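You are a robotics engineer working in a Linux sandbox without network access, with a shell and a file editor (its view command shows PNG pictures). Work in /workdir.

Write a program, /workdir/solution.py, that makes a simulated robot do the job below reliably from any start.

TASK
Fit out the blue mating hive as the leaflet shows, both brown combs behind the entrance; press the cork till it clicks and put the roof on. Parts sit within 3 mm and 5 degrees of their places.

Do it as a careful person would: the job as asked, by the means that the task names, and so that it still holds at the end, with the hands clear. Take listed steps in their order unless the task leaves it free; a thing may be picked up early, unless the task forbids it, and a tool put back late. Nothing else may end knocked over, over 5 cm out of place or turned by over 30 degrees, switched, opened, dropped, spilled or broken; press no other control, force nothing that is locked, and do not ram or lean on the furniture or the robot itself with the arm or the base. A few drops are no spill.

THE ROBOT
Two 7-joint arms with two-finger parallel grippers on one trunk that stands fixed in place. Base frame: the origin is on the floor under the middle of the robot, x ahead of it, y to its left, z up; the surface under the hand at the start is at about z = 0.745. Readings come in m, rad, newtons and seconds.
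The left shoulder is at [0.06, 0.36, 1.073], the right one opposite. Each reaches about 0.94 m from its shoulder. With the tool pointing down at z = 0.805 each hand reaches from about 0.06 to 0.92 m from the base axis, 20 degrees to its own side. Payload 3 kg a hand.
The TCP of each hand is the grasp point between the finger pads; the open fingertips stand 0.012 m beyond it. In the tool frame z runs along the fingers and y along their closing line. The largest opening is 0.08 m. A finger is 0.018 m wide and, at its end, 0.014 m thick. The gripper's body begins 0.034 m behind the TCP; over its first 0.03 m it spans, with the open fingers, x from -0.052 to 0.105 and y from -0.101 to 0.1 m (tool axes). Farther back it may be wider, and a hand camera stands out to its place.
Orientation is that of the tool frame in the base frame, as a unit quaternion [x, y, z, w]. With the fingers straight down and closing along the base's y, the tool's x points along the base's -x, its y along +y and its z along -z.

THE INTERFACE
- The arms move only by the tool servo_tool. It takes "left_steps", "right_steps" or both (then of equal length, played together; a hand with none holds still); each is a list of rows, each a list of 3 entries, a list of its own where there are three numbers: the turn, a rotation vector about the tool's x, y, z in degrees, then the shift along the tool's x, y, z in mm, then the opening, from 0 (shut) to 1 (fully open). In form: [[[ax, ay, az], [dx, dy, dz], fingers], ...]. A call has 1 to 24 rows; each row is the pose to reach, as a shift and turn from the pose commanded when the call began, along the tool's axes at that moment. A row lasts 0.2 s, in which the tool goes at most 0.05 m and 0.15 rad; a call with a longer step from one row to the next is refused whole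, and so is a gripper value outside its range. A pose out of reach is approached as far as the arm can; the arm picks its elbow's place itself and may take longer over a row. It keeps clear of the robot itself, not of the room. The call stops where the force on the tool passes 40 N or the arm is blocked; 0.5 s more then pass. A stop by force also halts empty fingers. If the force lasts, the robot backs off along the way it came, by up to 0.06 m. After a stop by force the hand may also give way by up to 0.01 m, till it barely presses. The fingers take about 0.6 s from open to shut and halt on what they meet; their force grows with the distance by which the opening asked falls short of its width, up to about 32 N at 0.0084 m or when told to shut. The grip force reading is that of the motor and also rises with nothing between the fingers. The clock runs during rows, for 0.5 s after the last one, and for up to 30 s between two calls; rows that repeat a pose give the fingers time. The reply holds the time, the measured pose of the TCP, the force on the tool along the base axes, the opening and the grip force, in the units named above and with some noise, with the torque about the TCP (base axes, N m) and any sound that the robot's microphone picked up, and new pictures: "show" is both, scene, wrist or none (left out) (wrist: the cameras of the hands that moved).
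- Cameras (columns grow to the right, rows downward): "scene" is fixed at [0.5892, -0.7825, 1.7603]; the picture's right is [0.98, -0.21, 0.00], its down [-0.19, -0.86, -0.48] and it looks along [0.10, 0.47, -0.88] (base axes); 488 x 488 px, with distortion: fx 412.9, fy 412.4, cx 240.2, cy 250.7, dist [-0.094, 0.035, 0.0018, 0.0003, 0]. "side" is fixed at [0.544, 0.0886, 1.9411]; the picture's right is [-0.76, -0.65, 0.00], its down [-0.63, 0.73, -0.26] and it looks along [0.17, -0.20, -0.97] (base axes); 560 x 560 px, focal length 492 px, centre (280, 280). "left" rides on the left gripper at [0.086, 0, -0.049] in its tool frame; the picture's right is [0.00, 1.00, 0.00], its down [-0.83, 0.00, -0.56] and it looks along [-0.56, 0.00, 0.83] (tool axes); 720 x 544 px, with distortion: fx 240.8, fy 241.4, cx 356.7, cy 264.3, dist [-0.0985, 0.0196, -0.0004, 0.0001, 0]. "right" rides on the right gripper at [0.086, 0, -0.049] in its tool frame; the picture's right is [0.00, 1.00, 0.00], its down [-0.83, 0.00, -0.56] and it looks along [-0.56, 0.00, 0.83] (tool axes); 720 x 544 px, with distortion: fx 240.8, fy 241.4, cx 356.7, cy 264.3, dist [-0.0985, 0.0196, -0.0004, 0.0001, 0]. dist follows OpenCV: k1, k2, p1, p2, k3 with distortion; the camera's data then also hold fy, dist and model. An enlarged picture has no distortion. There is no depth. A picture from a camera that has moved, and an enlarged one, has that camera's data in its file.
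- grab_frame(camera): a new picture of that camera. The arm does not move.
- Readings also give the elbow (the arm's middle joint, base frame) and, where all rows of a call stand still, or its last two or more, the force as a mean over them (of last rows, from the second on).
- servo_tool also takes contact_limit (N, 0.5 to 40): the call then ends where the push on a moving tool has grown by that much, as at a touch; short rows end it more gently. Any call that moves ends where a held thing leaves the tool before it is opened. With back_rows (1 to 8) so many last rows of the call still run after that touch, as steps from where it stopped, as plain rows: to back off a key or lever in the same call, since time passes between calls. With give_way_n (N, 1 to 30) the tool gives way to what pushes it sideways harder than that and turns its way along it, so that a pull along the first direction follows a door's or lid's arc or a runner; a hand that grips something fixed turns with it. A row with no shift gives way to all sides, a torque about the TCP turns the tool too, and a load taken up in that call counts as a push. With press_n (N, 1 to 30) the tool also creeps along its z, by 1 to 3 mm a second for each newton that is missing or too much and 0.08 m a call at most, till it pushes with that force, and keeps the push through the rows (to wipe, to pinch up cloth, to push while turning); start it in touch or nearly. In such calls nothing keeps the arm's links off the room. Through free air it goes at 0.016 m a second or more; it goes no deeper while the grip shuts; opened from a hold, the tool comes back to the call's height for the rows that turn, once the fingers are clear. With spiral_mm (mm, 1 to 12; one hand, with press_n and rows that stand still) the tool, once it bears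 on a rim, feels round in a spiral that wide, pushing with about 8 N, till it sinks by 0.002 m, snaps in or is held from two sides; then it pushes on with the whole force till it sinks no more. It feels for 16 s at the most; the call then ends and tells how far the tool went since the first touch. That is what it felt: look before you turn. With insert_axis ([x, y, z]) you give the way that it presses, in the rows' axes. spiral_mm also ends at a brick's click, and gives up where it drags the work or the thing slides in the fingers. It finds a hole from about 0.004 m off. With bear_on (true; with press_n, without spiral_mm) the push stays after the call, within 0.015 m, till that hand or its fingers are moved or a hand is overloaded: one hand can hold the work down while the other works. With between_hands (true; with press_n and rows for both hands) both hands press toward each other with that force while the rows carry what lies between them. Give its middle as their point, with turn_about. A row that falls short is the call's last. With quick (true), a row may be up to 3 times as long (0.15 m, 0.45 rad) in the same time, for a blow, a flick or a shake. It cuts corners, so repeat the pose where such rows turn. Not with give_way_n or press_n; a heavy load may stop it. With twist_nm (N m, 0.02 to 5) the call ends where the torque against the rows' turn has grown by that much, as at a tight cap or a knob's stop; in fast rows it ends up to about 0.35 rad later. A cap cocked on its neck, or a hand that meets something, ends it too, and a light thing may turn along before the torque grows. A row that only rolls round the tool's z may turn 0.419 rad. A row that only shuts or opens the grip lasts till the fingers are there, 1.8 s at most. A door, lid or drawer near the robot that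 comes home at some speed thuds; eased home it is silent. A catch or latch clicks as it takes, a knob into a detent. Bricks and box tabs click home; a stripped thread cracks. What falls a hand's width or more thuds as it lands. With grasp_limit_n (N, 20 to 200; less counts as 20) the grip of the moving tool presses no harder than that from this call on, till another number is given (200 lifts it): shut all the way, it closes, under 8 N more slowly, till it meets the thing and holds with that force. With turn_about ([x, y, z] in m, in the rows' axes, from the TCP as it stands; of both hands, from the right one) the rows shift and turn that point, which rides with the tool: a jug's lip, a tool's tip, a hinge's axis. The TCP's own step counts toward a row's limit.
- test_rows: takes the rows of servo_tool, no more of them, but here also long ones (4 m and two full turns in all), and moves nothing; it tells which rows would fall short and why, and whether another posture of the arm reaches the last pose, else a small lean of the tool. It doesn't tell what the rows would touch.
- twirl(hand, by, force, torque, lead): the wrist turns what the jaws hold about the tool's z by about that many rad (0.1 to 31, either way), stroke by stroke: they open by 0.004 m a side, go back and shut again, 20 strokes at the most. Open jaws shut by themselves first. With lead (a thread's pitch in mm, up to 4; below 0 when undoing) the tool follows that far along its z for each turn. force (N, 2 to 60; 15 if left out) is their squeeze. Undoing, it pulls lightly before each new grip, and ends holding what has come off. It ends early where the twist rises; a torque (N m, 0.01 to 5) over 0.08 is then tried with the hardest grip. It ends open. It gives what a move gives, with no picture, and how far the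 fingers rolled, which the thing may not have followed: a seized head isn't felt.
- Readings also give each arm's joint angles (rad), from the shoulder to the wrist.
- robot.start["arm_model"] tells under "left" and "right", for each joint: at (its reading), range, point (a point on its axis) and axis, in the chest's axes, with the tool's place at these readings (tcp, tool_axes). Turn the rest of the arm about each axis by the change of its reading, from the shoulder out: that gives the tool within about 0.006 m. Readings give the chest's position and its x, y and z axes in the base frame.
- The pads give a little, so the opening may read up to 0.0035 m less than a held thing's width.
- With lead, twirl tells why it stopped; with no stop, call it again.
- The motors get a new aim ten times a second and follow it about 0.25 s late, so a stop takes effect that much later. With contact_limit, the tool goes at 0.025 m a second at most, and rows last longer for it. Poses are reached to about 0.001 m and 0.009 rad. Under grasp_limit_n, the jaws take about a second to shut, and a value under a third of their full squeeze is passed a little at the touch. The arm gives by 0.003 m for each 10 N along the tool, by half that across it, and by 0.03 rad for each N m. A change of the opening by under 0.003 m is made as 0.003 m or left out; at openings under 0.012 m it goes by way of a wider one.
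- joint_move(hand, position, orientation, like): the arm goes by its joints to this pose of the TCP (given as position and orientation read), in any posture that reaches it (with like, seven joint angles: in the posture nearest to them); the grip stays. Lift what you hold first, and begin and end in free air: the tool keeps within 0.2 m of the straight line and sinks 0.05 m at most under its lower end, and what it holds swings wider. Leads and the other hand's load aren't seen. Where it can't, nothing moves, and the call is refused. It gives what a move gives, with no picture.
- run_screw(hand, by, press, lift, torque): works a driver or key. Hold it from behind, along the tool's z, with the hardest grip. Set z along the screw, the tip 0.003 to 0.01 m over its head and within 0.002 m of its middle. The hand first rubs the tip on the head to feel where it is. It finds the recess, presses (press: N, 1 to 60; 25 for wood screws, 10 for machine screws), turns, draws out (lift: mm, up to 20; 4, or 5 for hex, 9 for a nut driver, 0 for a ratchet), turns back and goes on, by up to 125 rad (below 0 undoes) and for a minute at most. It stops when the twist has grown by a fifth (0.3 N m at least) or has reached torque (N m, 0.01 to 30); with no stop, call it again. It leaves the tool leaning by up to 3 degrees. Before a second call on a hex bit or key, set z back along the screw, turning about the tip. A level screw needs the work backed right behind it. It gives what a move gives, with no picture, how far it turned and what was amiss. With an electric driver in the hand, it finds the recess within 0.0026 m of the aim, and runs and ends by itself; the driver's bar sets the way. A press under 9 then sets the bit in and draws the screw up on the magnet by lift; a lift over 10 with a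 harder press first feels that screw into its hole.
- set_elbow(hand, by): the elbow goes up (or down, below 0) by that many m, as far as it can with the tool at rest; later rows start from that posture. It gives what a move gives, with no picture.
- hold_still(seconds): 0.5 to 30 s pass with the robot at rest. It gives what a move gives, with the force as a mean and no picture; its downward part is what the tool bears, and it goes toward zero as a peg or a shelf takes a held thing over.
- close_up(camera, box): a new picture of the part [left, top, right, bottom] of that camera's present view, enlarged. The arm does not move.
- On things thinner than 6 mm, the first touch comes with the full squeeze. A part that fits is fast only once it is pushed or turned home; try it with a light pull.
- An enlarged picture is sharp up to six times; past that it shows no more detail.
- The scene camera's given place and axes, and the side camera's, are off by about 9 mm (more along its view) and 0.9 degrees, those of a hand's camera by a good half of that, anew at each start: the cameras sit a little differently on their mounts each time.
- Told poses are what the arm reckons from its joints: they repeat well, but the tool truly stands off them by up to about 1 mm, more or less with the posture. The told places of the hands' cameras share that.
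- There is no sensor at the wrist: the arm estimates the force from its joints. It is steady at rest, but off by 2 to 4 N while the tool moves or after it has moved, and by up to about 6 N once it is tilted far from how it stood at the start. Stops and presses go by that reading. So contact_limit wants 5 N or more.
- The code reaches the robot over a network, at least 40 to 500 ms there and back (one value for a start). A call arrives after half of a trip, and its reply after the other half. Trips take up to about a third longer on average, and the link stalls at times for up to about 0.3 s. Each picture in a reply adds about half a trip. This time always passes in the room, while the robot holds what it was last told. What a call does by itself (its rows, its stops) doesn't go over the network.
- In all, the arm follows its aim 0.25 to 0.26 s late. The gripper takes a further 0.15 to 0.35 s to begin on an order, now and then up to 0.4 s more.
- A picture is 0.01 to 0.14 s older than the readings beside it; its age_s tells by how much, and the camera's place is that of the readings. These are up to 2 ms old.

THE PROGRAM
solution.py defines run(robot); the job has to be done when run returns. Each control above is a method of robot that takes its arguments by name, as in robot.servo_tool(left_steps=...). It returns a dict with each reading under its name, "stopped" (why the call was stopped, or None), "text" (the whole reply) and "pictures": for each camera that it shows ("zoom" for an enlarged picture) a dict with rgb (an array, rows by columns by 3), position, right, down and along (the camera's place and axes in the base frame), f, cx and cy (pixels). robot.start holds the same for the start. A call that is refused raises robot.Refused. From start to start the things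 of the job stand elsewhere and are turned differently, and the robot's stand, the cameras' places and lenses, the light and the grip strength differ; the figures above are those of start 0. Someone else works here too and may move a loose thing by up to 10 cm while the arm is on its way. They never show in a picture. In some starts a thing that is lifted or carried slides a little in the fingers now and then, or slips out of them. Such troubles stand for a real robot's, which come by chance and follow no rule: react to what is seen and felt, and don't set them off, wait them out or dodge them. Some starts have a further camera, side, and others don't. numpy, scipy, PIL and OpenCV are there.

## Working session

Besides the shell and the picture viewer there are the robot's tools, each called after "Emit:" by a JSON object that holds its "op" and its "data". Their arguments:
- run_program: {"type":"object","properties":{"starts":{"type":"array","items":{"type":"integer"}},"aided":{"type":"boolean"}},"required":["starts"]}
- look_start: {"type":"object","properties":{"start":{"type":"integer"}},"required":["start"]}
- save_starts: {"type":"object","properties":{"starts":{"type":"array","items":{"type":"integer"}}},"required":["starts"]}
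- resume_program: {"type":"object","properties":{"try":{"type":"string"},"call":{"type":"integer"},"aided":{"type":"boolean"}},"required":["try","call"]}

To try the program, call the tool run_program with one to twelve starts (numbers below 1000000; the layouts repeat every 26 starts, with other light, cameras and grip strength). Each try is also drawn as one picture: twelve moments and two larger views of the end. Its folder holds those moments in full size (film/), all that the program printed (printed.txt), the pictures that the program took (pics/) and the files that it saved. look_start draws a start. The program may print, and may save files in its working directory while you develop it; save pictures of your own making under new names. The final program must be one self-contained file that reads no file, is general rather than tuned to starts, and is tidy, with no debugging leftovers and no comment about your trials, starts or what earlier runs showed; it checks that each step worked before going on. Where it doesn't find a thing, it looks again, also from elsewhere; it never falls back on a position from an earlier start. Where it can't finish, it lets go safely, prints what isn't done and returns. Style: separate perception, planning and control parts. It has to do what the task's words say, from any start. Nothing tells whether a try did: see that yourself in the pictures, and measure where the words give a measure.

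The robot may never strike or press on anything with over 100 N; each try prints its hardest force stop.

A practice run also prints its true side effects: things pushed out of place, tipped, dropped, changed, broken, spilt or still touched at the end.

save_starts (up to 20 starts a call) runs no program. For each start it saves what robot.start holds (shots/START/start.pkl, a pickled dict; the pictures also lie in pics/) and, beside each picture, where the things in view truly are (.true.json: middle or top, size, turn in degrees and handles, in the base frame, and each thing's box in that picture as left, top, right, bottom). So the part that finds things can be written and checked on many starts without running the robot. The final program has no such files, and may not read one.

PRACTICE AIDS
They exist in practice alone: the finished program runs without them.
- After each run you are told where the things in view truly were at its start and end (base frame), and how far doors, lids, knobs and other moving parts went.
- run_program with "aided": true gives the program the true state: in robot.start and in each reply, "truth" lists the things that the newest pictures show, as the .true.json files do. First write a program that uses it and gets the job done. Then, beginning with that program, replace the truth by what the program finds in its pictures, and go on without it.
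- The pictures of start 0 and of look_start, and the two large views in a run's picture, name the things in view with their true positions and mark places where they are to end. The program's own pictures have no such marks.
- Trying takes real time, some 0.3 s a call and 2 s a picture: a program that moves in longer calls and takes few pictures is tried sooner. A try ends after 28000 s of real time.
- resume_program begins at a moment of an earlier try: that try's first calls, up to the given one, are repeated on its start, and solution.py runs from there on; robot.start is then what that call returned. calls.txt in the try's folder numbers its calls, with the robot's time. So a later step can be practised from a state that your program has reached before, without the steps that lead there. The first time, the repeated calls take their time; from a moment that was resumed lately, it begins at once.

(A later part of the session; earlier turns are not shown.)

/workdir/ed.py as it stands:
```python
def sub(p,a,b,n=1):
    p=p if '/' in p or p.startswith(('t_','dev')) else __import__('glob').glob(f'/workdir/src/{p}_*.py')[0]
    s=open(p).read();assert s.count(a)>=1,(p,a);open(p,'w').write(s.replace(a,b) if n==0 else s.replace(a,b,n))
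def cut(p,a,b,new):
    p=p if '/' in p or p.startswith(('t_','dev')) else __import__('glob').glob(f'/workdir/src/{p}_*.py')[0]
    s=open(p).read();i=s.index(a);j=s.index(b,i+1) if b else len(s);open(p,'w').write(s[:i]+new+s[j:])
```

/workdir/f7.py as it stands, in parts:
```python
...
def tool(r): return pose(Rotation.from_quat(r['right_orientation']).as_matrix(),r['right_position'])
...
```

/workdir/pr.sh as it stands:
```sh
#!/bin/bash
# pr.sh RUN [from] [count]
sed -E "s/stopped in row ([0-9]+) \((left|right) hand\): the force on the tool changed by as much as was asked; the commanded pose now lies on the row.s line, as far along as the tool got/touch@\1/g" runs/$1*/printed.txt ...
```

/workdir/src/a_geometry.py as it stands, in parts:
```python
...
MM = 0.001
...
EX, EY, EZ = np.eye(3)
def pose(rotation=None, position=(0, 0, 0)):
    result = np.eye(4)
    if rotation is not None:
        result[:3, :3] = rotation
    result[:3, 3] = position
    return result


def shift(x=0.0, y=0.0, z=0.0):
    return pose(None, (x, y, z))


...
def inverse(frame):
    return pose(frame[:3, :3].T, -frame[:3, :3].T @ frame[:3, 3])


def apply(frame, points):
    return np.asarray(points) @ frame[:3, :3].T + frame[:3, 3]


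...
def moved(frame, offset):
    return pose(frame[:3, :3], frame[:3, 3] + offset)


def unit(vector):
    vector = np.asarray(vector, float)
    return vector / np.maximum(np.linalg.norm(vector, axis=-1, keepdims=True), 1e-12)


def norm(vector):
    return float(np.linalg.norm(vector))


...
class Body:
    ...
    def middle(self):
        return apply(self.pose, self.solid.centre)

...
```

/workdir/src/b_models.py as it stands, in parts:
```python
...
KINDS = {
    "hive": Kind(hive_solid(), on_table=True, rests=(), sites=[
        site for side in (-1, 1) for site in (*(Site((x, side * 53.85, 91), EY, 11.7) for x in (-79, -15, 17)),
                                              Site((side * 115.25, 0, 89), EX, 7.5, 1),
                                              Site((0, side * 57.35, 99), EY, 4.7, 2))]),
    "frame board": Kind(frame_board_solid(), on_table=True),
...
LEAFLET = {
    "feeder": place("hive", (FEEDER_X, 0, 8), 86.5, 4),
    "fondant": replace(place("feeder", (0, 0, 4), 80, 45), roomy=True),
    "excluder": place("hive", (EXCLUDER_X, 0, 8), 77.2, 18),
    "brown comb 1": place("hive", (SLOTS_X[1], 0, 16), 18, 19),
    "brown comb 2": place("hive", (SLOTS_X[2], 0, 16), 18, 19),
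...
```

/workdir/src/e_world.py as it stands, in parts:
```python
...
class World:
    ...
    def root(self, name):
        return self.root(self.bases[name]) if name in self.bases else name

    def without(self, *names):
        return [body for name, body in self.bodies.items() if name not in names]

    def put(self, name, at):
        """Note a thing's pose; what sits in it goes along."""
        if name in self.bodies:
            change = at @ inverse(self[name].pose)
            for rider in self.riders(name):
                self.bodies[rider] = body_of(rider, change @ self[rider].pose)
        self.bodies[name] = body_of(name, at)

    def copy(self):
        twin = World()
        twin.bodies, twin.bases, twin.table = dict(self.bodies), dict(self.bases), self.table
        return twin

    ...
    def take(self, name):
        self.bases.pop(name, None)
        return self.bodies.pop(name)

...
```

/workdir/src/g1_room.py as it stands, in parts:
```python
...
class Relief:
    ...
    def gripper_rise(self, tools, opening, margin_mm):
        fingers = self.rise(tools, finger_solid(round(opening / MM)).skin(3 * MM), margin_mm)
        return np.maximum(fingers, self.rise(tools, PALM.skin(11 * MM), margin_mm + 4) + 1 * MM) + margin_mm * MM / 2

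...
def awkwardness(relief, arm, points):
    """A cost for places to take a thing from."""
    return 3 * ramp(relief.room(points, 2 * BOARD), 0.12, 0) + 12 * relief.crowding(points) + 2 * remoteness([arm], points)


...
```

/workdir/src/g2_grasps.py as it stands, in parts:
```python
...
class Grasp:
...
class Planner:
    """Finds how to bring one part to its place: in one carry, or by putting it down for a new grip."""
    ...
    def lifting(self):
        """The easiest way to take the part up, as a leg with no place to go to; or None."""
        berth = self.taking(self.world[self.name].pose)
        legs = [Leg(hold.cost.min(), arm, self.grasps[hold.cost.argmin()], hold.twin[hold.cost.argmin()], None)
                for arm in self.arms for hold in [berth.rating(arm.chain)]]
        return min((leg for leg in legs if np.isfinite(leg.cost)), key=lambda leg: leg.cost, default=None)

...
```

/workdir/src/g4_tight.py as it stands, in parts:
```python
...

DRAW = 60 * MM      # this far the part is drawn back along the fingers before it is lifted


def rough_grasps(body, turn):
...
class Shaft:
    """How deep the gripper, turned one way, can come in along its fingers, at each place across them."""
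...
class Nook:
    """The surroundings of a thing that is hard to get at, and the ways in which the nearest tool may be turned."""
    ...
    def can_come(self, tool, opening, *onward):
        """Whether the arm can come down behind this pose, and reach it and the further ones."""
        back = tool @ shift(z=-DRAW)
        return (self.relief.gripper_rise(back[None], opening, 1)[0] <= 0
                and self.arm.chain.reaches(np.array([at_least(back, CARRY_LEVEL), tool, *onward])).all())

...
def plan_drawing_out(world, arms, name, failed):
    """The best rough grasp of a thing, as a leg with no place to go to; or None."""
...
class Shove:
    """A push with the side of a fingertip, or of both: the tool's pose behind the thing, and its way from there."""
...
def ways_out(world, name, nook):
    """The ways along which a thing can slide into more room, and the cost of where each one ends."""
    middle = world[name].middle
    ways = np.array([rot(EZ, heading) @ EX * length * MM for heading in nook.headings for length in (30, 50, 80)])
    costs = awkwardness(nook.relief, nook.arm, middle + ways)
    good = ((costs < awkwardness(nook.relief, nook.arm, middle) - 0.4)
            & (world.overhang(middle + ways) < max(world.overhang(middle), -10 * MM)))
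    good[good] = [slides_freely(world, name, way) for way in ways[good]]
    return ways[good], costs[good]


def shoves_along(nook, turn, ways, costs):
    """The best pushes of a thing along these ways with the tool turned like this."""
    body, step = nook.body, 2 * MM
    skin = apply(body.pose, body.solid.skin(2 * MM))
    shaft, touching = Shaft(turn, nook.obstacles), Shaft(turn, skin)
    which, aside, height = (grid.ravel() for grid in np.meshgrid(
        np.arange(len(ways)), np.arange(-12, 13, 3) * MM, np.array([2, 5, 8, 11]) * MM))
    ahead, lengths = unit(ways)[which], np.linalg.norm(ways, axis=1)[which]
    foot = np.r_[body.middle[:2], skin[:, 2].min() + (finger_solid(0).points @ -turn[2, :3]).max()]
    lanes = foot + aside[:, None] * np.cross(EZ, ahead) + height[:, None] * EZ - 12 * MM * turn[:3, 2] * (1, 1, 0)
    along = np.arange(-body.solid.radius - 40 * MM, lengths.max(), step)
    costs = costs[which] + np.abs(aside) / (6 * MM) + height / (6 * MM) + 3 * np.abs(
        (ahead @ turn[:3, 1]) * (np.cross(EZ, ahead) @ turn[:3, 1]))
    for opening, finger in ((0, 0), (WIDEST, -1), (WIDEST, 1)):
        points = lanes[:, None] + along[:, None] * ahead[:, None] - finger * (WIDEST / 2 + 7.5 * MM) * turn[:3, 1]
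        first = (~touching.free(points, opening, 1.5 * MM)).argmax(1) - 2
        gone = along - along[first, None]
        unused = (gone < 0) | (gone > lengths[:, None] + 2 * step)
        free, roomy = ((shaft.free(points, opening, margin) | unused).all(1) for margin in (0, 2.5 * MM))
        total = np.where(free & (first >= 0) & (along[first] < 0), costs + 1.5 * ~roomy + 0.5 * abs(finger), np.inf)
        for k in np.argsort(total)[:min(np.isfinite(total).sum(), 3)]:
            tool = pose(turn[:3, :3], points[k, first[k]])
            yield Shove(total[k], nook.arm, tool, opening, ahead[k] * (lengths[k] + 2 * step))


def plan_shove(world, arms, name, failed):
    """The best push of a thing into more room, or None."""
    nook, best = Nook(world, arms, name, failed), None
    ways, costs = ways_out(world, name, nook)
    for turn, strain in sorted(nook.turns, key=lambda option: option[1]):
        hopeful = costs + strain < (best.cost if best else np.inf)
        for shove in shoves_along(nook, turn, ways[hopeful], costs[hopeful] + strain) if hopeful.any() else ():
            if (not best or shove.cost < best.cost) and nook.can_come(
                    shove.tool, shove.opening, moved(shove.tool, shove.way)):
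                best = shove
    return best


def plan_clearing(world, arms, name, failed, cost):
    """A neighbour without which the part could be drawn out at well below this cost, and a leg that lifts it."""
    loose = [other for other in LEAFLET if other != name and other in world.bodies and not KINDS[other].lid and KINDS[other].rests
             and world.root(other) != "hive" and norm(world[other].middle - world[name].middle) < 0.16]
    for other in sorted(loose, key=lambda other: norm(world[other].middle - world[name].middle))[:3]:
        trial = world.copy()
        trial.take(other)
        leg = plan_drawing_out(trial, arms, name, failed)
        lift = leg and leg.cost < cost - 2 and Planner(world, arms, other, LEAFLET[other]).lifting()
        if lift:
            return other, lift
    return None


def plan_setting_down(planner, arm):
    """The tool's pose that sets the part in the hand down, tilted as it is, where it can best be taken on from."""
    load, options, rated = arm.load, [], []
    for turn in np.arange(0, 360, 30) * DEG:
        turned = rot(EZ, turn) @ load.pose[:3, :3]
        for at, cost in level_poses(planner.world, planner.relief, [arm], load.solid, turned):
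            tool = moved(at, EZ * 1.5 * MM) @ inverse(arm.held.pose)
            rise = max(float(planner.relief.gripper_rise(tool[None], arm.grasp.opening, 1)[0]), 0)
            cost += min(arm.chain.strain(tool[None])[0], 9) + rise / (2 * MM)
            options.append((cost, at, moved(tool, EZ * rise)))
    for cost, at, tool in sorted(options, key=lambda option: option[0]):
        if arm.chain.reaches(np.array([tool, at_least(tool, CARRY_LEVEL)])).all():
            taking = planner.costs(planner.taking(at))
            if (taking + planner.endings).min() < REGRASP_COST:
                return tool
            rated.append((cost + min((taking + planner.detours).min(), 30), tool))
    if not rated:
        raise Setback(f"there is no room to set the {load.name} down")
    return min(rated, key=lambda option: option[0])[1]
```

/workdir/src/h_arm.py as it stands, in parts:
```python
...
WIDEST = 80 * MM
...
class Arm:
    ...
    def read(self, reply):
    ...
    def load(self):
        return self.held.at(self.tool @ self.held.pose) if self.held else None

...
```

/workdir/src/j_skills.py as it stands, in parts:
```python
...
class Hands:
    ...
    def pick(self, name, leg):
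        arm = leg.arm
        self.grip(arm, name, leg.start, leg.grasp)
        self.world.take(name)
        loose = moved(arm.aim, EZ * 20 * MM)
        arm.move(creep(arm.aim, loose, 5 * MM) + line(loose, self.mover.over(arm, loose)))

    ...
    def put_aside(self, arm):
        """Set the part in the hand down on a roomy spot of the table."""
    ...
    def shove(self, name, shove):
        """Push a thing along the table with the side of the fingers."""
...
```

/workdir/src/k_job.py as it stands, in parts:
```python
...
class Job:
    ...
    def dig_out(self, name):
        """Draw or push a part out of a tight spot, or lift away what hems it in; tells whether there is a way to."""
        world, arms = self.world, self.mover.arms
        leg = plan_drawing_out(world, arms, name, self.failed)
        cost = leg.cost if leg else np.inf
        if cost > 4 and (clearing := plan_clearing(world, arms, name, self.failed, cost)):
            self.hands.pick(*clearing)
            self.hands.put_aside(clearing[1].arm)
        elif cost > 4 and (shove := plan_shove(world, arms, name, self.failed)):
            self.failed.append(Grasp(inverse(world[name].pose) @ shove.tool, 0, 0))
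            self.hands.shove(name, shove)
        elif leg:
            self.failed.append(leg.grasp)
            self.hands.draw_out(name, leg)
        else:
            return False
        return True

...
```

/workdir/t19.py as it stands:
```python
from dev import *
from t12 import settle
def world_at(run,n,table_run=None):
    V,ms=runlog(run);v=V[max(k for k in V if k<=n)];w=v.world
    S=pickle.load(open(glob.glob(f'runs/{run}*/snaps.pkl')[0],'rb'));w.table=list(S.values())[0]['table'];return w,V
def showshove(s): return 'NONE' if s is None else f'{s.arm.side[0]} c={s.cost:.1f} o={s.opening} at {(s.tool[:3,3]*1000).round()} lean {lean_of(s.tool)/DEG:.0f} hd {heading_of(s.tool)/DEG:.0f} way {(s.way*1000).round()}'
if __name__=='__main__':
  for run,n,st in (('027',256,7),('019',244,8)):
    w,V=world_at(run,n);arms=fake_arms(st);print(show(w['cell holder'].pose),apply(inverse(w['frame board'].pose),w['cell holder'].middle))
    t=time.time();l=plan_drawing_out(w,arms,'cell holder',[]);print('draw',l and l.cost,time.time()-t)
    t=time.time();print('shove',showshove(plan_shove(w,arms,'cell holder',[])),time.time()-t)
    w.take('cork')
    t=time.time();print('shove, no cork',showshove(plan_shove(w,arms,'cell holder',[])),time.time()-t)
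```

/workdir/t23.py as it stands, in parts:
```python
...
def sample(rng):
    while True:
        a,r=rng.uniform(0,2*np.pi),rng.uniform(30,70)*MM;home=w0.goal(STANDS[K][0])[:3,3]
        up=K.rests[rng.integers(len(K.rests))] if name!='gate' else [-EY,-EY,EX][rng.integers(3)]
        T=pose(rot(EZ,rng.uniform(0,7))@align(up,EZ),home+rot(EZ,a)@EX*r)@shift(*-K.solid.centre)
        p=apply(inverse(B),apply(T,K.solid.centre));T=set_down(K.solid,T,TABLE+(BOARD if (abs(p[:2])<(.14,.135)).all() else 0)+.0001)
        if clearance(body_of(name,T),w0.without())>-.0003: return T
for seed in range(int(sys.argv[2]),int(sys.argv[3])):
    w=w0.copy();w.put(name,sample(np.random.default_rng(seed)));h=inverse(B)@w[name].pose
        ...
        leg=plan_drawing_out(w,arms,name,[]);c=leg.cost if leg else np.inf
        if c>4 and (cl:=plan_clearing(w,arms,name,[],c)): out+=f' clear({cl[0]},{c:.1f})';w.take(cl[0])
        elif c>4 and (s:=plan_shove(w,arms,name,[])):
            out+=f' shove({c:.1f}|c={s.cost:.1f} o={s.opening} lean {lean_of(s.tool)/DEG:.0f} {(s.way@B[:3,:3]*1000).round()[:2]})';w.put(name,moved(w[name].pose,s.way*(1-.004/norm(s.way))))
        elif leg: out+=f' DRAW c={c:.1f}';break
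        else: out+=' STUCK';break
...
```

```bash
cd /workdir; ./pr.sh 028 1 100 | grep -v '^ *$'; cat /tmp/t23/holder.txt
```

```text
[247 1s] step =========== cell holder [-0.2  0.4  0.5] [0.2 0.6 0.1]
[251 11s] locate cell holder 0.77  [ 756. -491.  767.] yaw 105  true[-1.2  0.7  1.3] tilt 77/74
[256 30s] locate cell holder 0.76  [ 756. -491.  767.] yaw -9  true[-1.3  0.8  1.1] tilt 78/74
[256 31s] from_table -> NONE
[256 81s] shove r c=9.4 o=0.08 at [ 772. -528.  782.] lean 24 hd 3 way [-38. -75.   0.]
[258 116s] follow cell holder True 0.75/637 [-0.4 -2.  -1.9] [-1.4  5.4  0.5]  true[-0.9  2.6 -1.4] tilt 79/74
[268 154s] locate cell holder 0.79  [ 721. -552.  768.] yaw 104  true[-0.8  0.3  2.1] tilt 78/73
[273 173s] locate cell holder 0.76  [ 721. -552.  768.] yaw 88  true[-0.6  0.3  2. ] tilt 78/73
[273 173s] from_table -> NONE
[273 181s] draw_out c=0.8 w=24 lean=12 hd=33
[275 196s] follow cell holder True 0.72/790 [-0.9  1.7 -0.2] [ 2.4  0.7 -0.4]  true[-1.3  0.4  1.4] tilt 77/73
[277 200s] follow cell holder True 0.68/784 [-0.6  0.1 -0.2] [ 0.6  1.2 -0.2]  true[-1.1  0.6  1.2] tilt 76/73
[279 207s] grip -> width 21.8 F [ 0.1 -0.1  0.3]
[280 215s] put_aside cell holder
[291 289s] locate cell holder 0.85  [737.  16. 756.] yaw 57  true[-0.  -0.2  1.9] tilt 79/74
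[296 306s] locate cell holder 0.70  [737.  15. 756.] yaw 54  true[-0.2 -0.6  1.7] tilt 76/74
[296 306s] from_table -> l c=2.9 w=13 tcp=[0, -6, 47] lean=34 hd=-112 to inner cover lean=45 hd=-45
[298 314s] follow cell holder True 0.86/590 [1.1 0.5 0.8] [ 1.  -1.1 -0.2]  true[-0.5 -1.2  2.5] tilt 78/74
[301 323s] follow cell holder True 0.76/559 [-0.3  0.5 -0.7] [ 2.1 -2.5  0.4]  true[-0.1 -0.9  1. ] tilt 80/74
[303 328s] grip -> width 12.6 F [ 0.  -3.5  2.7]
[307 348s] follow hive True 0.72/145 [-0.2  0.2 -0.7] [-0.1 -0.1 -0. ]  true[-1.3  0.3  0.3] tilt 0/0
[309 356s] pin 0.70 [0.2 1.3 0.7] [ 0.05 -0.09  0.02]
[309 357s] load cell holder 0.55/709 [ 1.  -1.3  3.6] [ 1.1 -3.6 -0.9]  true[-0.8  0.2  1.1] tilt 4/6
[311 368s] insert -> True above seat [-1.1 -0.3 -0.1] [ 0.   0.1 -0. ] F [-2.9  0.1  0.5]
[314 374s] follow hive True 0.78/339 [ 0.3  0.2 -0.1] [ 0.  -0.   0.2]  true[-0.9  0.3  0.2] tilt 0/0
[314 375s] SEAT cell holder 0.70/345 off 0.5mm 3.9deg [-0.5  1.4 -0.2] [ 3.9  0.1 -0.6]  true[-0.8  0.9  1. ] tilt 4/0
The hive is fitted out.
[316 384s] end
0 [-25. -73.  21.] ax [ 0.2 -0.9  0.3]: GRASP c=4 1s
1 [-13. -25.  22.] ax [-0.6  0.8  0.3]: shove(5.4|c=8.3 o=0.08 lean 30 [  0. -84.]) GRASP c=16 66s
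2 [-12. -76.  21.] ax [ 0.8 -0.5  0.3]: GRASP c=3 0s
3 [-41.  -6.  22.] ax [-0.9  0.2  0.3]: shove(inf|c=9.9 o=0 lean 12 [84. -0.]) shove(inf|c=7.4 o=0.08 lean 30 [ 81. -22.]) DRAW c=1.0 105s
4 [-35.   1.  22.] ax [ 0.5 -0.8  0.3]: DRAW c=5.3 64s
5 [  5. -27.  22.] ax [-0.4  0.9  0.3]: shove(7.5|c=6.7 o=0.08 lean 12 [84. -0.]) GRASP c=16 59s
6 [-55.  24.  22.] ax [-0.5 -0.8  0.3]: STUCK 47s
7 [-10. -94.  21.] ax [-0.8 -0.6  0.3]: GRASP c=4 0s
8 [  9. -33.  22.] ax [0.4 0.9 0.3]: DRAW c=1.2 7s
9 [-23. -18.  22.] ax [-0.8  0.5  0.3]: STUCK 49s
10 [  3. -72.  21.] ax [0.2 0.9 0.3]: GRASP c=16 11s
```

```bash
cd /workdir; pgrep -af t23; cat /tmp/t23/holder.txt; ls runs | tail -3
```

```text
0 [-25. -73.  21.] ax [ 0.2 -0.9  0.3]: GRASP c=4 1s
1 [-13. -25.  22.] ax [-0.6  0.8  0.3]: shove(5.4|c=8.3 o=0.08 lean 30 [  0. -84.]) GRASP c=16 66s
2 [-12. -76.  21.] ax [ 0.8 -0.5  0.3]: GRASP c=3 0s
3 [-41.  -6.  22.] ax [-0.9  0.2  0.3]: shove(inf|c=9.9 o=0 lean 12 [84. -0.]) shove(inf|c=7.4 o=0.08 lean 30 [ 81. -22.]) DRAW c=1.0 105s
4 [-35.   1.  22.] ax [ 0.5 -0.8  0.3]: DRAW c=5.3 64s
5 [  5. -27.  22.] ax [-0.4  0.9  0.3]: shove(7.5|c=6.7 o=0.08 lean 12 [84. -0.]) GRASP c=16 59s
6 [-55.  24.  22.] ax [-0.5 -0.8  0.3]: STUCK 47s
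7 [-10. -94.  21.] ax [-0.8 -0.6  0.3]: GRASP c=4 0s
8 [  9. -33.  22.] ax [0.4 0.9 0.3]: DRAW c=1.2 7s
9 [-23. -18.  22.] ax [-0.8  0.5  0.3]: STUCK 49s
10 [  3. -72.  21.] ax [0.2 0.9 0.3]: GRASP c=16 11s
11 [-89.  -9.  21.] ax [-0.8  0.5  0.3]: shove(inf|c=9.9 o=0.08 lean 12 [-84.   0.]) DRAW c=0.7 37s
12 [-25. -63.  21.] ax [-0.1 -1.   0.3]: GRASP c=4 0s
13 [-4. -5. 22.] ax [-0.6 -0.8  0.3]: shove(inf|c=8.3 o=0.08 lean 24 [ 81. -22.]) DRAW c=0.5 64s
14 [-10. -12.  22.] ax [-0.6  0.8  0.3]: clear(cork,inf) DRAW c=1.8 25s
15 [  3. -70.  21.] ax [0.7 0.7 0.3]: DRAW c=0.1 8s
16 [-37. -89.  21.] ax [ 0.5 -0.8  0.3]: GRASP c=6 0s
17 [-54.  -8.  21.] ax [ 0.9 -0.4  0.3]: DRAW c=6.3 45s
18 [-14. -80.  21.] ax [-0.1  1.   0.3]: GRASP c=16 14s
19 [-68.  -5.  21.] ax [-0.9 -0.3  0.3]: STUCK 38s
20 [  5. -26.  22.] ax [-0.  -1.   0.3]: GRASP c=3 0s
21 [ -1. -37.  22.] ax [-0.9 -0.2  0.3]: shove(inf|c=4.6 o=0.08 lean 24 [ 22. -81.]) GRASP c=3 51s
22 [-16. -75.  21.] ax [ 0.5 -0.8  0.3]: GRASP c=3 0s
23 [ -3. -67.  21.] ax [ 0.7 -0.6  0.3]: GRASP c=3 0s
24 [ -1. -23.  22.] ax [0.3 0.9 0.3]: clear(cork,inf) DRAW c=2.9 23s
25 [-48.  16.  22.] ax [ 0.7 -0.7  0.3]: STUCK 70s
26 [  6. -62.  22.] ax [-0.6  0.8  0.3]: DRAW c=0.7 8s
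27 [-15. -61.  21.] ax [ 0.7 -0.7  0.3]: GRASP c=3 0s
28 [-0. -9. 22.] ax [-0.8 -0.5  0.3]: shove(inf|c=8.0 o=0.08 lean 30 [ 73. -42.]) DRAW c=0.2 62s
026_start7
027_start7
028_start7
```

```bash
cd /workdir && cat > t24.py <<'E'
import sys;seeds=list(map(int,sys.argv[1:]));sys.argv=['','cell holder','0','0']
exec(open('t23.py').read())
ims=[]
for seed in seeds:
    w=w0.copy();w.put(name,sample(np.random.default_rng(seed)));nook=Nook(w,arms,name,[]);ways,costs=ways_out(w,name,nook)
    print(seed,awkwardness(nook.relief,nook.arm,w[name].middle).round(1),[(tuple((x@B[:3,:3]*1000).round().astype(int)[:2].tolist()),round(float(c),1)) for x,c in zip(ways,costs)])
    im=np.full((500,500,3),255,np.uint8);P=lambda p:np.rint((p[:,:2]*1000+(140,110))*2.5).astype(np.int32)
    for b in w.without():
        for pc in b.solid.pieces:
            p=apply(inverse(B)@b.pose,pc.points);cv2.polylines(im,[cv2.convexHull(P(p))],True,(200,0,200) if b.name==name else (0,0,0),1)
    ims.append(im[::-1])
    w.take('cork');t=time.time();print('  no cork:',showshove(plan_shove(w,arms,name,[])),time.time()-t,flush=True)
Image.fromarray(np.hstack(ims)).save('/tmp/t24.png')
E
python3 t24.py 6 9 19 25
```

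```text
6 5.8 [((30, 0), 5.3), ((50, 0), 5.1), ((80, 0), 4.9), ((29, 8), 5.1), ((48, 13), 4.8), ((77, 21), 4.4), ((26, 15), 4.9), ((43, 25), 4.5), ((69, 40), 4.1), ((21, 21), 4.8), ((35, 35), 4.3), ((57, 57), 4.6), ((15, 26), 4.8), ((25, 43), 4.4), ((40, 69), 5.1), ((8, 29), 4.8), ((13, 48), 4.7), ((0, 30), 4.9), ((0, 50), 4.9), ((-8, 29), 5.1), ((-13, 48), 5.3), ((43, -25), 5.2), ((69, -40), 4.2), ((48, -13), 5.3), ((77, -21), 4.8)]
  no cork: NONE 38.04753565788269
9 5.3 [((30, 0), 4.2), ((50, 0), 3.9), ((80, 0), 3.7), ((29, 8), 4.5), ((48, 13), 4.5), ((77, 21), 4.6), ((26, 15), 4.8), ((69, 40), 4.9), ((57, 57), 4.6), ((40, 69), 4.3), ((21, 77), 4.2), ((0, 80), 4.3), ((-21, 77), 4.6), ((35, -35), 3.0), ((57, -57), 1.7), ((26, -15), 3.8), ((43, -25), 2.9), ((69, -40), 1.9), ((29, -8), 3.9), ((48, -13), 3.4), ((77, -21), 2.7)]
  no cork: NONE 35.00499439239502
19 6.3 [((30, 0), 5.7), ((50, 0), 5.2), ((80, 0), 4.6), ((29, 8), 5.8), ((48, 13), 5.5), ((77, 21), 5.1), ((69, 40), 4.7), ((-80, 0), 5.1)]
  no cork: r c=9.2 o=0 at [ 759. -394.  779.] lean 18 hd -177 way [  4. -84.   0.] 19.95912218093872
25 6.0 [((30, 0), 5.4), ((50, 0), 5.2), ((80, 0), 5.0), ((29, 8), 5.2), ((48, 13), 4.9), ((77, 21), 4.6), ((26, 15), 5.1), ((43, 25), 4.6), ((69, 40), 4.2), ((21, 21), 5.0), ((35, 35), 4.4), ((57, 57), 4.3), ((15, 26), 4.9), ((25, 43), 4.3), ((40, 69), 4.8), ((8, 29), 4.9), ((13, 48), 4.4), ((21, 77), 5.2), ((0, 30), 5.0), ((0, 50), 4.6), ((0, 80), 5.5), ((-8, 29), 5.2), ((-13, 48), 5.0), ((-15, 26), 5.5), ((-25, 43), 5.5), ((15, -26), 5.5), ((25, -43), 5.3), ((40, -69), 4.1), ((21, -21), 5.4), ((35, -35), 4.7), ((57, -57), 3.4), ((26, -15), 5.4), ((43, -25), 4.8), ((69, -40), 3.7), ((29, -8), 5.5), ((48, -13), 5.1), ((77, -21), 4.5)]
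  no cork: r c=9.6 o=0.08 at [ 771. -489.  779.] lean 30 hd 3 way [  3. -54.   0.] 46.75567984580994
```

View /tmp/t24.png

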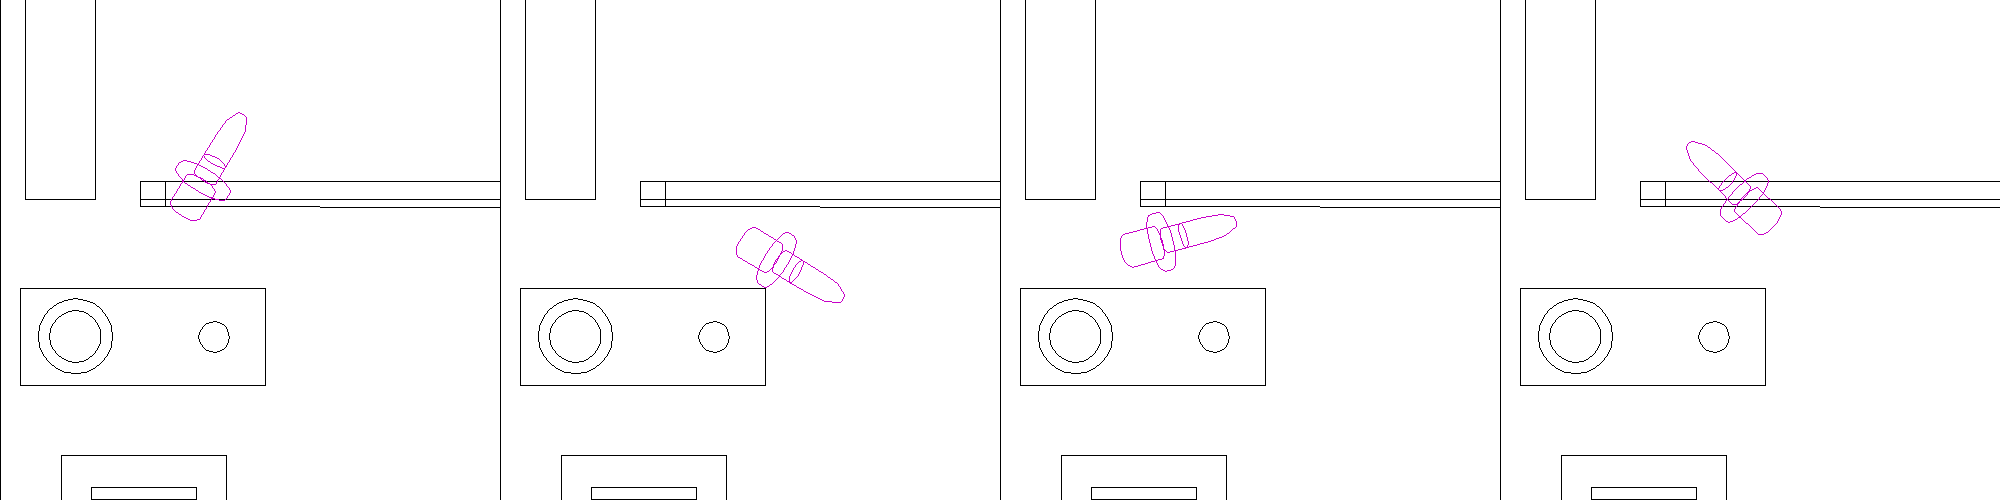

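```bash
cd /workdir && pkill -f t23.py; python3 - <<'E'
from ed import *
cut('g4','def shoves_along(','def plan_shove(','''def shoves_along(nook, turn, ways, costs):
    """The best few pushes of a thing along these ways with the tool turned like this."""
    body, radius, step = nook.body, nook.body.solid.radius, 2 * MM
    skin = apply(body.pose, body.solid.skin(2 * MM))
    shaft, touching = Shaft(turn, nook.obstacles), Shaft(turn, skin)
    which, aside, height, finger = (grid.ravel() for grid in np.meshgrid(
        np.arange(len(ways)), np.linspace(-0.75, 0.75, 19), np.array([2, 6, 10]) * MM, (-1, 0, 1)))
    ahead, left, lengths = unit(ways)[which], np.cross(EZ, unit(ways))[which], np.linalg.norm(ways, axis=1)[which]
    closing, openings = turn[:3, 1], WIDEST * np.abs(finger)
    costs = (costs[which] + 4 * np.abs(aside) + height / (6 * MM) + 0.5 * np.abs(finger)
             + 3 * np.abs((ahead @ closing) * (left @ closing)))
    tips = np.r_[body.middle[:2], skin[:, 2].min() + 9 * MM * norm(turn[:2, 2])] + height[:, None] * EZ
    lanes = (tips + radius * aside[:, None] * left - 11.8 * MM * turn[:3, 2]
             - (WIDEST / 2 + 7.5 * MM) * finger[:, None] * closing)

    def free(depths, chosen, along, margin):
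        points = lanes[chosen, None] + along[..., None] * ahead[chosen, None]
        return depths.free(points, openings[chosen, None], margin)
    chosen = np.flatnonzero(free(shaft, slice(None), np.zeros(1), 0)[:, 0])
    run_up = np.arange(-radius - 30 * MM, 0, step)
    first = (~free(touching, chosen, run_up, 1.5 * MM)).argmax(1) - 2
    chosen, starts = chosen[first >= 0], run_up[first[first >= 0]]
    along = starts[:, None] + np.linspace(0, 1, 22) * (lengths[chosen, None] + 2 * step)
    costs = costs[chosen] + np.where(free(shaft, chosen, along, 0).all(1), 0, np.inf)
    costs += 1.5 * ~free(shaft, chosen, along, 2.5 * MM).all(1)
    for k in np.argsort(costs)[:min(np.isfinite(costs).sum(), 3)]:
        start, end = lanes[chosen[k]] + along[k, [0, -1], None] * ahead[chosen[k]]
        yield Shove(costs[k], nook.arm, pose(turn[:3, :3], start), openings[chosen[k]], end - start)


''')
cut('g4','def plan_clearing(','def plan_setting_down(','''def plan_clearing(world, arms, name, failed):
    """A neighbour without which a thing could be drawn or pushed out, and a leg that lifts it; or None."""
    def way_to(other):
        return norm(world[other].middle - world[name].middle)
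    loose = [other for other in world.bodies if other in LEAFLET and other != name and world.root(other) != "hive"
             and KINDS[other].rests and not KINDS[other].lid and way_to(other) < 0.16]
    for other in sorted(loose, key=way_to)[:3]:
        trial, lift = world.copy(), Planner(world, arms, other, LEAFLET[other]).lifting()
        trial.take(other)
        leg = lift and plan_drawing_out(trial, arms, name, failed)
        if lift and ((leg and leg.cost <= SURE_DRAW) or plan_shove(trial, arms, name, failed)):
            return other, lift
    return None


''')
sub('g4','DRAW = 60 * MM      # this far the part is drawn back along the fingers before it is lifted\n','DRAW = 60 * MM      # this far the part is drawn back along the fingers before it is lifted\nSURE_DRAW = 4.0     # a rough grasp that costs more is the last resort\n')
sub('g4','for length in (30, 50, 80)]','for length in (20, 45, 80)]')
sub('g4','middle) - 0.4)','middle) - 0.3)')
cut('k','        cost = leg.cost if leg else np.inf','        elif leg:','''        doubtful = leg is None or leg.cost > SURE_DRAW
        if doubtful and (shove := plan_shove(world, arms, name, self.failed)):
            self.failed.append(Grasp(inverse(world[name].pose) @ shove.tool, 0, 0))
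            self.hands.shove(name, shove)
        elif doubtful and (clearing := plan_clearing(world, arms, name, self.failed)):
            self.hands.pick(*clearing)
            self.hands.put_aside(clearing[1].arm)
''')
s=open('t23.py').read()
a=s.index("        if c>4 and (cl:=");b=s.index("        elif c>4 and (s:=");c=s.index("        elif leg:")
s=s[:a]+s[b:c].replace('elif','if',1)+s[a:b].replace('if c>4','elif c>4',1).replace('[],c)','[])')+s[c:]
s=s.replace("for seed in range(int(sys.argv[2]),int(sys.argv[3])):","for seed in eval(sys.argv[2]):")
open('t23.py','w').write(s)
E
(OMP_NUM_THREADS=1 nohup python3 t23.py 'cell holder' '[6,9,19,25,3,4,17,14,*range(29,45)]' > /tmp/t23/holder.txt 2>&1 &); python3 mkres.py 026_start0 'yellow frame 2' 'yellow frame 2'; sleep 200; cat /tmp/t23/holder.txt
```

```text
2944 lines
resume 026_start0 call 204
6 [-55.  24.  22.] ax [-0.5 -0.8  0.3]: shove(inf|c=10.3 o=0.0 lean 6 [84. -0.]) STUCK 45s
9 [-23. -18.  22.] ax [-0.8  0.5  0.3]: clear(cork,inf) shove(inf|c=9.5 o=0.08 lean 24 [49. -0.]) DRAW c=1.1 56s
19 [-68.  -5.  21.] ax [-0.9 -0.3  0.3]: shove(inf|c=10.1 o=0.0 lean 12 [84. -0.]) shove(inf|c=6.9 o=0.08 lean 30 [ 81. -22.]) DRAW c=2.3 38s
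25 [-48.  16.  22.] ax [ 0.7 -0.7  0.3]: clear(cork,inf) shove(inf|c=9.7 o=0.08 lean 30 [49. -0.]) DRAW c=2.1 54s
```

```bash
cd /workdir && cat > t24.py <<'E'
import sys;sys.argv=['','cell holder','[]']
exec(open('t23.py').read())
w=w0.copy();w.put(name,moved(sample(np.random.default_rng(6)),B[:3,0]*.08));nook=Nook(w,arms,name,[]);ways,costs=ways_out(w,name,nook)
print(awkwardness(nook.relief,nook.arm,w[name].middle).round(1),[(tuple((x@B[:3,:3]*1000).round().astype(int)[:2].tolist()),round(float(c),1)) for x,c in zip(ways,costs)])
for turn,strain in nook.turns:
    for s in shoves_along(nook,turn,ways,costs+strain):
        print(showshove(s),nook.relief.gripper_rise((s.tool@shift(z=-DRAW))[None],s.opening,1),nook.can_come(s.tool,s.opening,moved(s.tool,s.way)));break
E
python3 t24.py | head -30
```

```text
4.9 [((77, 21), 4.3), ((39, 22), 4.4), ((69, 40), 4.0), ((32, 32), 4.2), ((10, 17), 4.5), ((22, 39), 4.1), ((5, 19), 4.5), ((12, 43), 4.1), ((0, 20), 4.4), ((0, 45), 4.2), ((-5, 19), 4.5), ((-12, 43), 4.1), ((-10, 17), 4.5), ((-23, 39), 4.1), ((-32, 32), 4.3), ((-39, 23), 4.6), ((-69, 40), 4.5), ((-22, -39), 4.4), ((-12, -43), 4.1), ((-21, -77), 3.4), ((0, -45), 3.8), ((0, -80), 2.3), ((12, -43), 3.8), ((21, -77), 2.1), ((23, -39), 3.9), ((40, -69), 2.4), ((32, -32), 4.2), ((57, -57), 3.0), ((69, -40), 3.7), ((77, -21), 4.5)]
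```

Emit:
{"op": "resume_program", "data": {"try": "026_start0", "call": 204, "aided": true}}

```text
start 0: the program ran to its end; ended at 627 s after 43 calls; force stops 0; side effects: none; picture: runs/029_start0/film.png
truly, at the start (base frame, m): mating hive body middle [0.718, -0.041, 0.795], turned 115.0 degrees; yellow foundation frame middle [0.807, -0.416, 0.804], turned -87.0 degrees; brown comb frame middle [0.815, -0.545, 0.804], turned -87.0 degrees; brown comb frame middle [0.805, -0.373, 0.804], turned -87.0 degrees; yellow foundation frame middle [0.81, -0.459, 0.804], turned -87.0 degrees; yellow foundation frame middle [0.812, -0.502, 0.804], turned -87.0 degrees; queen excluder middle [0.802, -0.32, 0.799], turned -87.0 degrees; hive feeder middle [0.663, -0.651, 0.77], turned 127.0 degrees; bee fondant middle [0.668, -0.441, 0.79], turned -93.0 degrees; entrance gate middle [0.594, -0.309, 0.751], turned -9.0 degrees; inner cover middle [0.72, 0.27, 0.767], turned -90.0 degrees; queen cell holder middle [0.658, -0.39, 0.78], turned -64.0 degrees; hive roof middle [0.87, 0.27, 0.788], turned -90.0 degrees; feed hole cork middle [0.692, -0.332, 0.794], turned -87.0 degrees; frame board middle [0.744, -0.439, 0.79], turned -87.0 degrees; hive roof board middle [0.8, 0.27, 0.751], turned -90.0 degrees
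truly, at the end (base frame, m): mating hive body middle [0.728, -0.031, 0.795], turned 121.0 degrees; yellow foundation frame middle [0.766, -0.119, 0.799], turned -59.0 degrees; brown comb frame middle [0.75, -0.091, 0.799], turned -59.0 degrees; brown comb frame middle [0.735, -0.063, 0.799], turned -60.0 degrees; yellow foundation frame middle [0.972, -0.189, 0.753], turned 120.0 degrees; yellow foundation frame middle [0.812, -0.502, 0.804], turned -87.0 degrees; queen excluder middle [0.691, 0.008, 0.795], turned -59.0 degrees; hive feeder middle [0.675, 0.035, 0.795], turned -60.0 degrees; bee fondant middle [0.675, 0.036, 0.79], turned -60.0 degrees; entrance gate middle [0.594, -0.309, 0.751], turned -8.0 degrees; inner cover middle [0.72, 0.27, 0.767], turned -90.0 degrees; queen cell holder middle [0.658, -0.39, 0.78], turned -64.0 degrees; hive roof middle [0.87, 0.27, 0.788], turned -90.0 degrees; feed hole cork middle [0.692, -0.332, 0.794], turned -87.0 degrees; frame board middle [0.744, -0.439, 0.79], turned -87.0 degrees
                                                                                                                                                                                                                                                                                                                                                                                                                                                                                                                                                                                                                                                                                                                                                                                                                                                                                                                                                                                                                                                                                                                                                                                                                                                                                                                                                                                               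                                                                                                                                                                                                                                                                                                                                                                                                                                                                                                                                                                                                                                                                                                                                                                                                                                                                                                                                                                                                                                                                                                                                                                                     
[247 785s] end
```

```bash
cd /workdir; ./pr.sh 029 1 200 | grep -v '^ *$'; cat /tmp/t23/holder.txt
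```

```text
[204 638s] step =========== yellow frame 2 [ 0.3  0.3 -0.2] [0.2 0.7 0.1]
[204 638s] from_table -> r c=3.7 w=18 tcp=[0, -1, 77] lean=15 hd=3 to hive lean=15 hd=25
[206 643s] follow yellow frame 2 True 0.78/228 [-0.8  0.9 -0.2] [ 0.5  0.1 -0.2]  true[-0.5  0.   1.7] tilt 1/0
[208 646s] follow yellow frame 2 True 0.80/240 [-0.   0.5 -0.6] [-0.   0.1  0.1]  true[-0.   0.   1.2] tilt 1/0
[210 651s] grip -> width 17.3 F [-1.1 -1.2 -0.3]
[212 659s]    reply stopped in row 6 (right hand): the held thing left the tool; the commanded pose is now the measured one stopped in row 6 (right hand): the held thing left the tool; the c
yellow frame 2: the right arm did not get there: stopped in row 6 (right hand): the held thing left the tool; the commanded pose is now the measured one
[216 669s] locate yellow frame 2 0.77  [ 973. -190.  753.] yaw 121  true[ 0.6 -0.8 -0.1] tilt 87/87
[221 687s] locate yellow frame 2 0.69  [ 972. -191.  752.] yaw 120  true[ 0.4 -1.5 -0.6] tilt 86/87
[221 687s] from_table -> NONE
[221 687s] drag yellow frame 2
[221 689s] stroke yellow frame 2 [-150.51  -28.      0.  ] lean 48
[223 697s] follow yellow frame 2 True 0.79/287 [-0.6  2.  -1.4] [0.5 0.5 0.1]  true[-1.8 -1.1 -1. ] tilt 86/87
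[224 703s]    reply stopped in row 18 (right hand): the arm was blocked (forearm on something outside); the commanded pose is now the measured one the right forearm leant on something, up to
yellow frame 2: the right hand touched something on its way down
[225 705s]    reply None the right forearm leant on something, up to 6 N | hardest press of base, trunk or arm so far: 44 N | stops so far: 1 F [-0.3 -1.  -1.4] z 902.9
[225 705s] from_table -> NONE
[225 705s] drag yellow frame 2
[225 706s] stroke yellow frame 2 [-148.45  -27.74    0.  ] lean 40
[226 709s]    reply None hardest press of base, trunk or arm so far: 44 N | stops so far: 1 F [-0.4 -0.4 -0.7] z 904.7
[227 710s] follow yellow frame 2 True 0.70/341 [ 0.5  0.  -0.4] [-0.  -2.2  2.7]  true[-2.  -0.8 -2. ] tilt 88/87
[228 717s]    reply stopped in row 24 (right hand): the arm was blocked (forearm on something outside); the commanded pose is now the measured one the right forearm leant on something, up to
yellow frame 2: the right hand touched something on its way down
[229 720s]    reply None the right forearm leant on something, up to 7 N | hardest press of base, trunk or arm so far: 46 N | stops so far: 2 F [ 0.8 -0.9 -1.5] z 905.0
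[229 720s] from_table -> NONE
[229 720s] drag yellow frame 2
[229 721s] stroke yellow frame 2 [-74.16 -13.89   0.  ] lean 40
[230 724s]    reply None hardest press of base, trunk or arm so far: 46 N | stops so far: 2 F [ 0.7 -0.1  0. ] z 904.7
[231 725s] follow yellow frame 2 True 0.69/342 [ 0.  -0.1 -0. ] [-0.  -0.4  0.6]  true[-1.9 -0.7 -2.2] tilt 88/87
[232 731s]    reply stopped in row 24 (right hand): the arm was blocked (forearm on something outside); the commanded pose is now the measured one the right forearm leant on something, up to
yellow frame 2: the right hand touched something on its way down
[233 734s]    reply None the right forearm leant on something, up to 11 N | hardest press of base, trunk or arm so far: 46 N | stops so far: 3 F [-0.9  0.1 -1.4] z 904.9
[233 734s] from_table -> NONE
[233 734s] drag yellow frame 2
[233 735s] stroke yellow frame 2 [-74.19 -13.9    0.  ] lean 40
[234 738s]    reply None hardest press of base, trunk or arm so far: 46 N | stops so far: 3 F [ 0.3 -1.6 -0.7] z 903.4
[235 739s] follow yellow frame 2 True 0.68/342 [0.2 0.1 0. ] [ 0.  -0.1  0.2]  true[-2.  -0.8 -2.1] tilt 88/87
[236 745s]    reply stopped in row 24 (right hand): the arm was blocked (forearm on something outside); the commanded pose is now the measured one the right forearm leant on something, up to
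yellow frame 2: the right hand touched something on its way down
[237 748s]    reply None the right forearm leant on something, up to 9 N | hardest press of base, trunk or arm so far: 46 N | stops so far: 4 F [ 0.3 -0.2 -1.2] z 907.2
[237 748s] from_table -> NONE
[237 748s] drag yellow frame 2
[237 749s] stroke yellow frame 2 [-74.14 -13.89   0.  ] lean 40
[238 751s]    reply None hardest press of base, trunk or arm so far: 46 N | stops so far: 4 F [-0.3 -1.1 -1.2] z 907.0
[239 752s] follow yellow frame 2 True 0.68/341 [-0.2 -0.1 -0.1] [-0.   0.4 -0.3]  true[-2.  -0.6 -2.1] tilt 88/87
[240 759s]    reply stopped in row 24 (right hand): the arm was blocked (forearm on something outside); the commanded pose is now the measured one the right forearm leant on something, up to
yellow frame 2: the right hand touched something on its way down
[241 761s]    reply None the right forearm leant on something, up to 14 N | hardest press of base, trunk or arm so far: 46 N | stops so far: 5 F [-0.8 -1.5 -1.3] z 906.1
[241 761s] from_table -> NONE
[241 761s] drag yellow frame 2
[241 762s] stroke yellow frame 2 [-74.16 -13.9    0.  ] lean 40
[242 765s]    reply None hardest press of base, trunk or arm so far: 46 N | stops so far: 5 F [-0.5 -0.7 -1.2] z 904.2
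[243 766s] follow yellow frame 2 True 0.64/342 [ 0.1 -0.   0. ] [ 0.  -0.6  0.2]  true[-1.9 -0.6 -2.4] tilt 89/87
[244 773s]    reply stopped in row 24 (right hand): the arm was blocked (forearm on something outside); the commanded pose is now the measured one the right forearm leant on something, up to
yellow frame 2: the right hand touched something on its way down
[245 775s]    reply None the right forearm leant on something, up to 8 N | hardest press of base, trunk or arm so far: 46 N | stops so far: 6 F [ 0.1  0.1 -1.7] z 906.7
[246 779s]    reply None hardest press of base, trunk or arm so far: 46 N | stops so far: 6 F [-1.  -0.7  1.3] z 1110.6
[247 785s]    reply None hardest press of base, trunk or arm so far: 46 N | stops so far: 6 F [ 2.7 -2.1 -1.7] z 1112.6
Not done: yellow frame 2
[247 785s] end
6 [-55.  24.  22.] ax [-0.5 -0.8  0.3]: shove(inf|c=10.3 o=0.0 lean 6 [84. -0.]) STUCK 45s
9 [-23. -18.  22.] ax [-0.8  0.5  0.3]: clear(cork,inf) shove(inf|c=9.5 o=0.08 lean 24 [49. -0.]) DRAW c=1.1 56s
19 [-68.  -5.  21.] ax [-0.9 -0.3  0.3]: shove(inf|c=10.1 o=0.0 lean 12 [84. -0.]) shove(inf|c=6.9 o=0.08 lean 30 [ 81. -22.]) DRAW c=2.3 38s
25 [-48.  16.  22.] ax [ 0.7 -0.7  0.3]: clear(cork,inf) shove(inf|c=9.7 o=0.08 lean 30 [49. -0.]) DRAW c=2.1 54s
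3 [-41.  -6.  22.] ax [-0.9  0.2  0.3]: clear(cork,inf) shove(inf|c=8.2 o=0.0 lean 24 [84. -0.]) shove(inf|c=6.2 o=0.0 lean 30 [ 81. -22.]) DRAW c=1.0 80s
4 [-35.   1.  22.] ax [ 0.5 -0.8  0.3]: shove(5.3|c=11.4 o=0.0 lean 12 [49. -0.]) DRAW c=1.4 26s
17 [-54.  -8.  21.] ax [ 0.9 -0.4  0.3]: clear(cork,6.3) shove(6.3|c=9.3 o=0.0 lean 18 [84. -0.]) DRAW c=2.0 67s
14 [-10. -12.  22.] ax [-0.6  0.8  0.3]: shove(inf|c=8.2 o=0.08 lean 30 [  0. -84.]) GRASP c=14 33s
29 [-44.  19.  22.] ax [-0.9  0.3  0.3]: clear(cork,inf) shove(inf|c=12.2 o=0.08 lean 24 [49. -0.]) shove(inf|c=10.9 o=0.08 lean 30 [ 81. -22.]) shove(10.9|c=6.9 o=0.08 lean 30 [-47. -13.]) shove(inf|c=5.7 o=0.08 lean 30 [ 81. -22.]) 112s
30 [-23. -98.  21.] ax [-0.2 -0.9  0.3]: DRAW c=0.8 9s
31 [-18. -57.  21.] ax [0.2 0.9 0.3]: shove(9.7|c=5.8 o=0.08 lean 0 [12. 21.]) shove(inf|c=5.4 o=0.08 lean 24 [  0. -84.]) GRASP c=4 43s
32 [-40.  10.  22.] ax [-0.5 -0.8  0.3]: clear(cork,inf) shove(inf|c=11.5 o=0.0 lean 18 [84. -0.]) DRAW c=1.8 65s
33 [ -3. -45.  22.] ax [ 0.9 -0.2  0.3]: DRAW c=0.4 9s
34 [-16. -76.  21.] ax [-0.7 -0.7  0.3]: DRAW c=0.8 10s
35 [-17.   5.  22.] ax [ 0.9 -0.4  0.3]: shove(4.8|c=7.8 o=0.08 lean 30 [24. -0.]) DRAW c=2.9 27s
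36 [ -0. -85.  21.] ax [ 1.  -0.1  0.3]: DRAW c=0.4 9s
37 [ -1. -64.  21.] ax [ 0.4 -0.9  0.3]: GRASP c=3 0s
38 [ -6. -92.  21.] ax [ 0.2 -0.9  0.3]: GRASP c=3 0s
39 [ -4. -78.  21.] ax [-1.   0.1  0.3]: DRAW c=0.3 10s
40 [  2. -55.  22.] ax [ 0.2 -0.9  0.3]: GRASP c=3 0s
41 [-34.  12.  22.] ax [ 0.7 -0.6  0.3]: clear(cork,inf) DRAW c=1.5 38s
42 [ -7. -40.  22.] ax [-0.3 -0.9  0.3]: DRAW c=3.8 9s
43 [ -8. -19.  22.] ax [ 1.  -0.   0.3]: DRAW c=2.3 10s
44 [-11. -98.  21.] ax [0.3 0.9 0.3]: GRASP c=15 15s
```

```bash
cd /workdir && ls runs/029*/film; grep -n "224\|228" runs/029*/calls.txt | cut -c1-200; python3 - <<'E'
import pickle,numpy as np
np.set_printoptions(suppress=True,precision=3,linewidth=170)
J=pickle.load(open('runs/029_start0/joints.pkl','rb'))
for j in J:
    if j[0] in(222,224,228,232): print(j[0],j[3][1])
st=pickle.load(open('shots/0/start.pkl','rb'));m=st['arm_model']['right'];print(np.array(m['point']),np.array(m['axis']),m['tcp'],m['at'])
E
```

```text
00_0s.png
01_26s.png
02_47s.png
03_117s.png
04_175s.png
05_243s.png
06_287s.png
07_342s.png
08_406s.png
09_477s.png
10_560s.png
11_627s.png
224:224 565.1 s servo_tool
228:228 576.2 s servo_tool
222 ([0.9285, -0.1879, 0.9044], [0.906, -0.118, 0.386, -0.126], [0.024, 1.115, 0.211, 1.091, -0.634, 0.133, -2.255], [0.3791, -0.3351, 1.1399], 0.0)
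224 ([0.9301, -0.1876, 0.8419], [0.902, -0.12, 0.394, -0.128], [0.058, 1.274, 0.161, 0.962, -0.641, 0.072, -2.222], [0.385, -0.3279, 1.0871], 0.0)
228 ([0.9334, -0.1917, 0.8106], [0.906, -0.242, 0.314, -0.151], [0.042, 1.37, 0.265, 0.813, -0.517, 0.283, -2.171], [0.384, -0.3251, 1.0581], 0.0)
232 ([0.9334, -0.1909, 0.8112], [0.904, -0.245, 0.315, -0.152], [0.042, 1.37, 0.265, 0.815, -0.524, 0.281, -2.159], [0.384, -0.324, 1.0581], 0.0)
[[ 0.06  -0.36   0.   ]
 [ 0.06  -0.36   0.   ]
 [ 0.025 -0.358  0.314]
 [ 0.107 -0.361  0.323]
 [ 0.469 -0.376  0.172]
 [ 0.469 -0.376  0.172]
 [ 0.557 -0.379  0.065]] [[ 0.     0.     1.   ]
 [ 0.055  0.999  0.   ]
 [-0.112  0.006  0.994]
 [ 0.039  0.999 -0.002]
 [ 0.821 -0.033 -0.57 ]
 [ 0.041  0.999  0.   ]
 [-0.001  0.    -1.   ]] [0.5567, -0.3793, -0.0349] [-0.05515, -0.11205, 0.01606, 2.28917, 0.00227, 0.96517, -0.04049]
```

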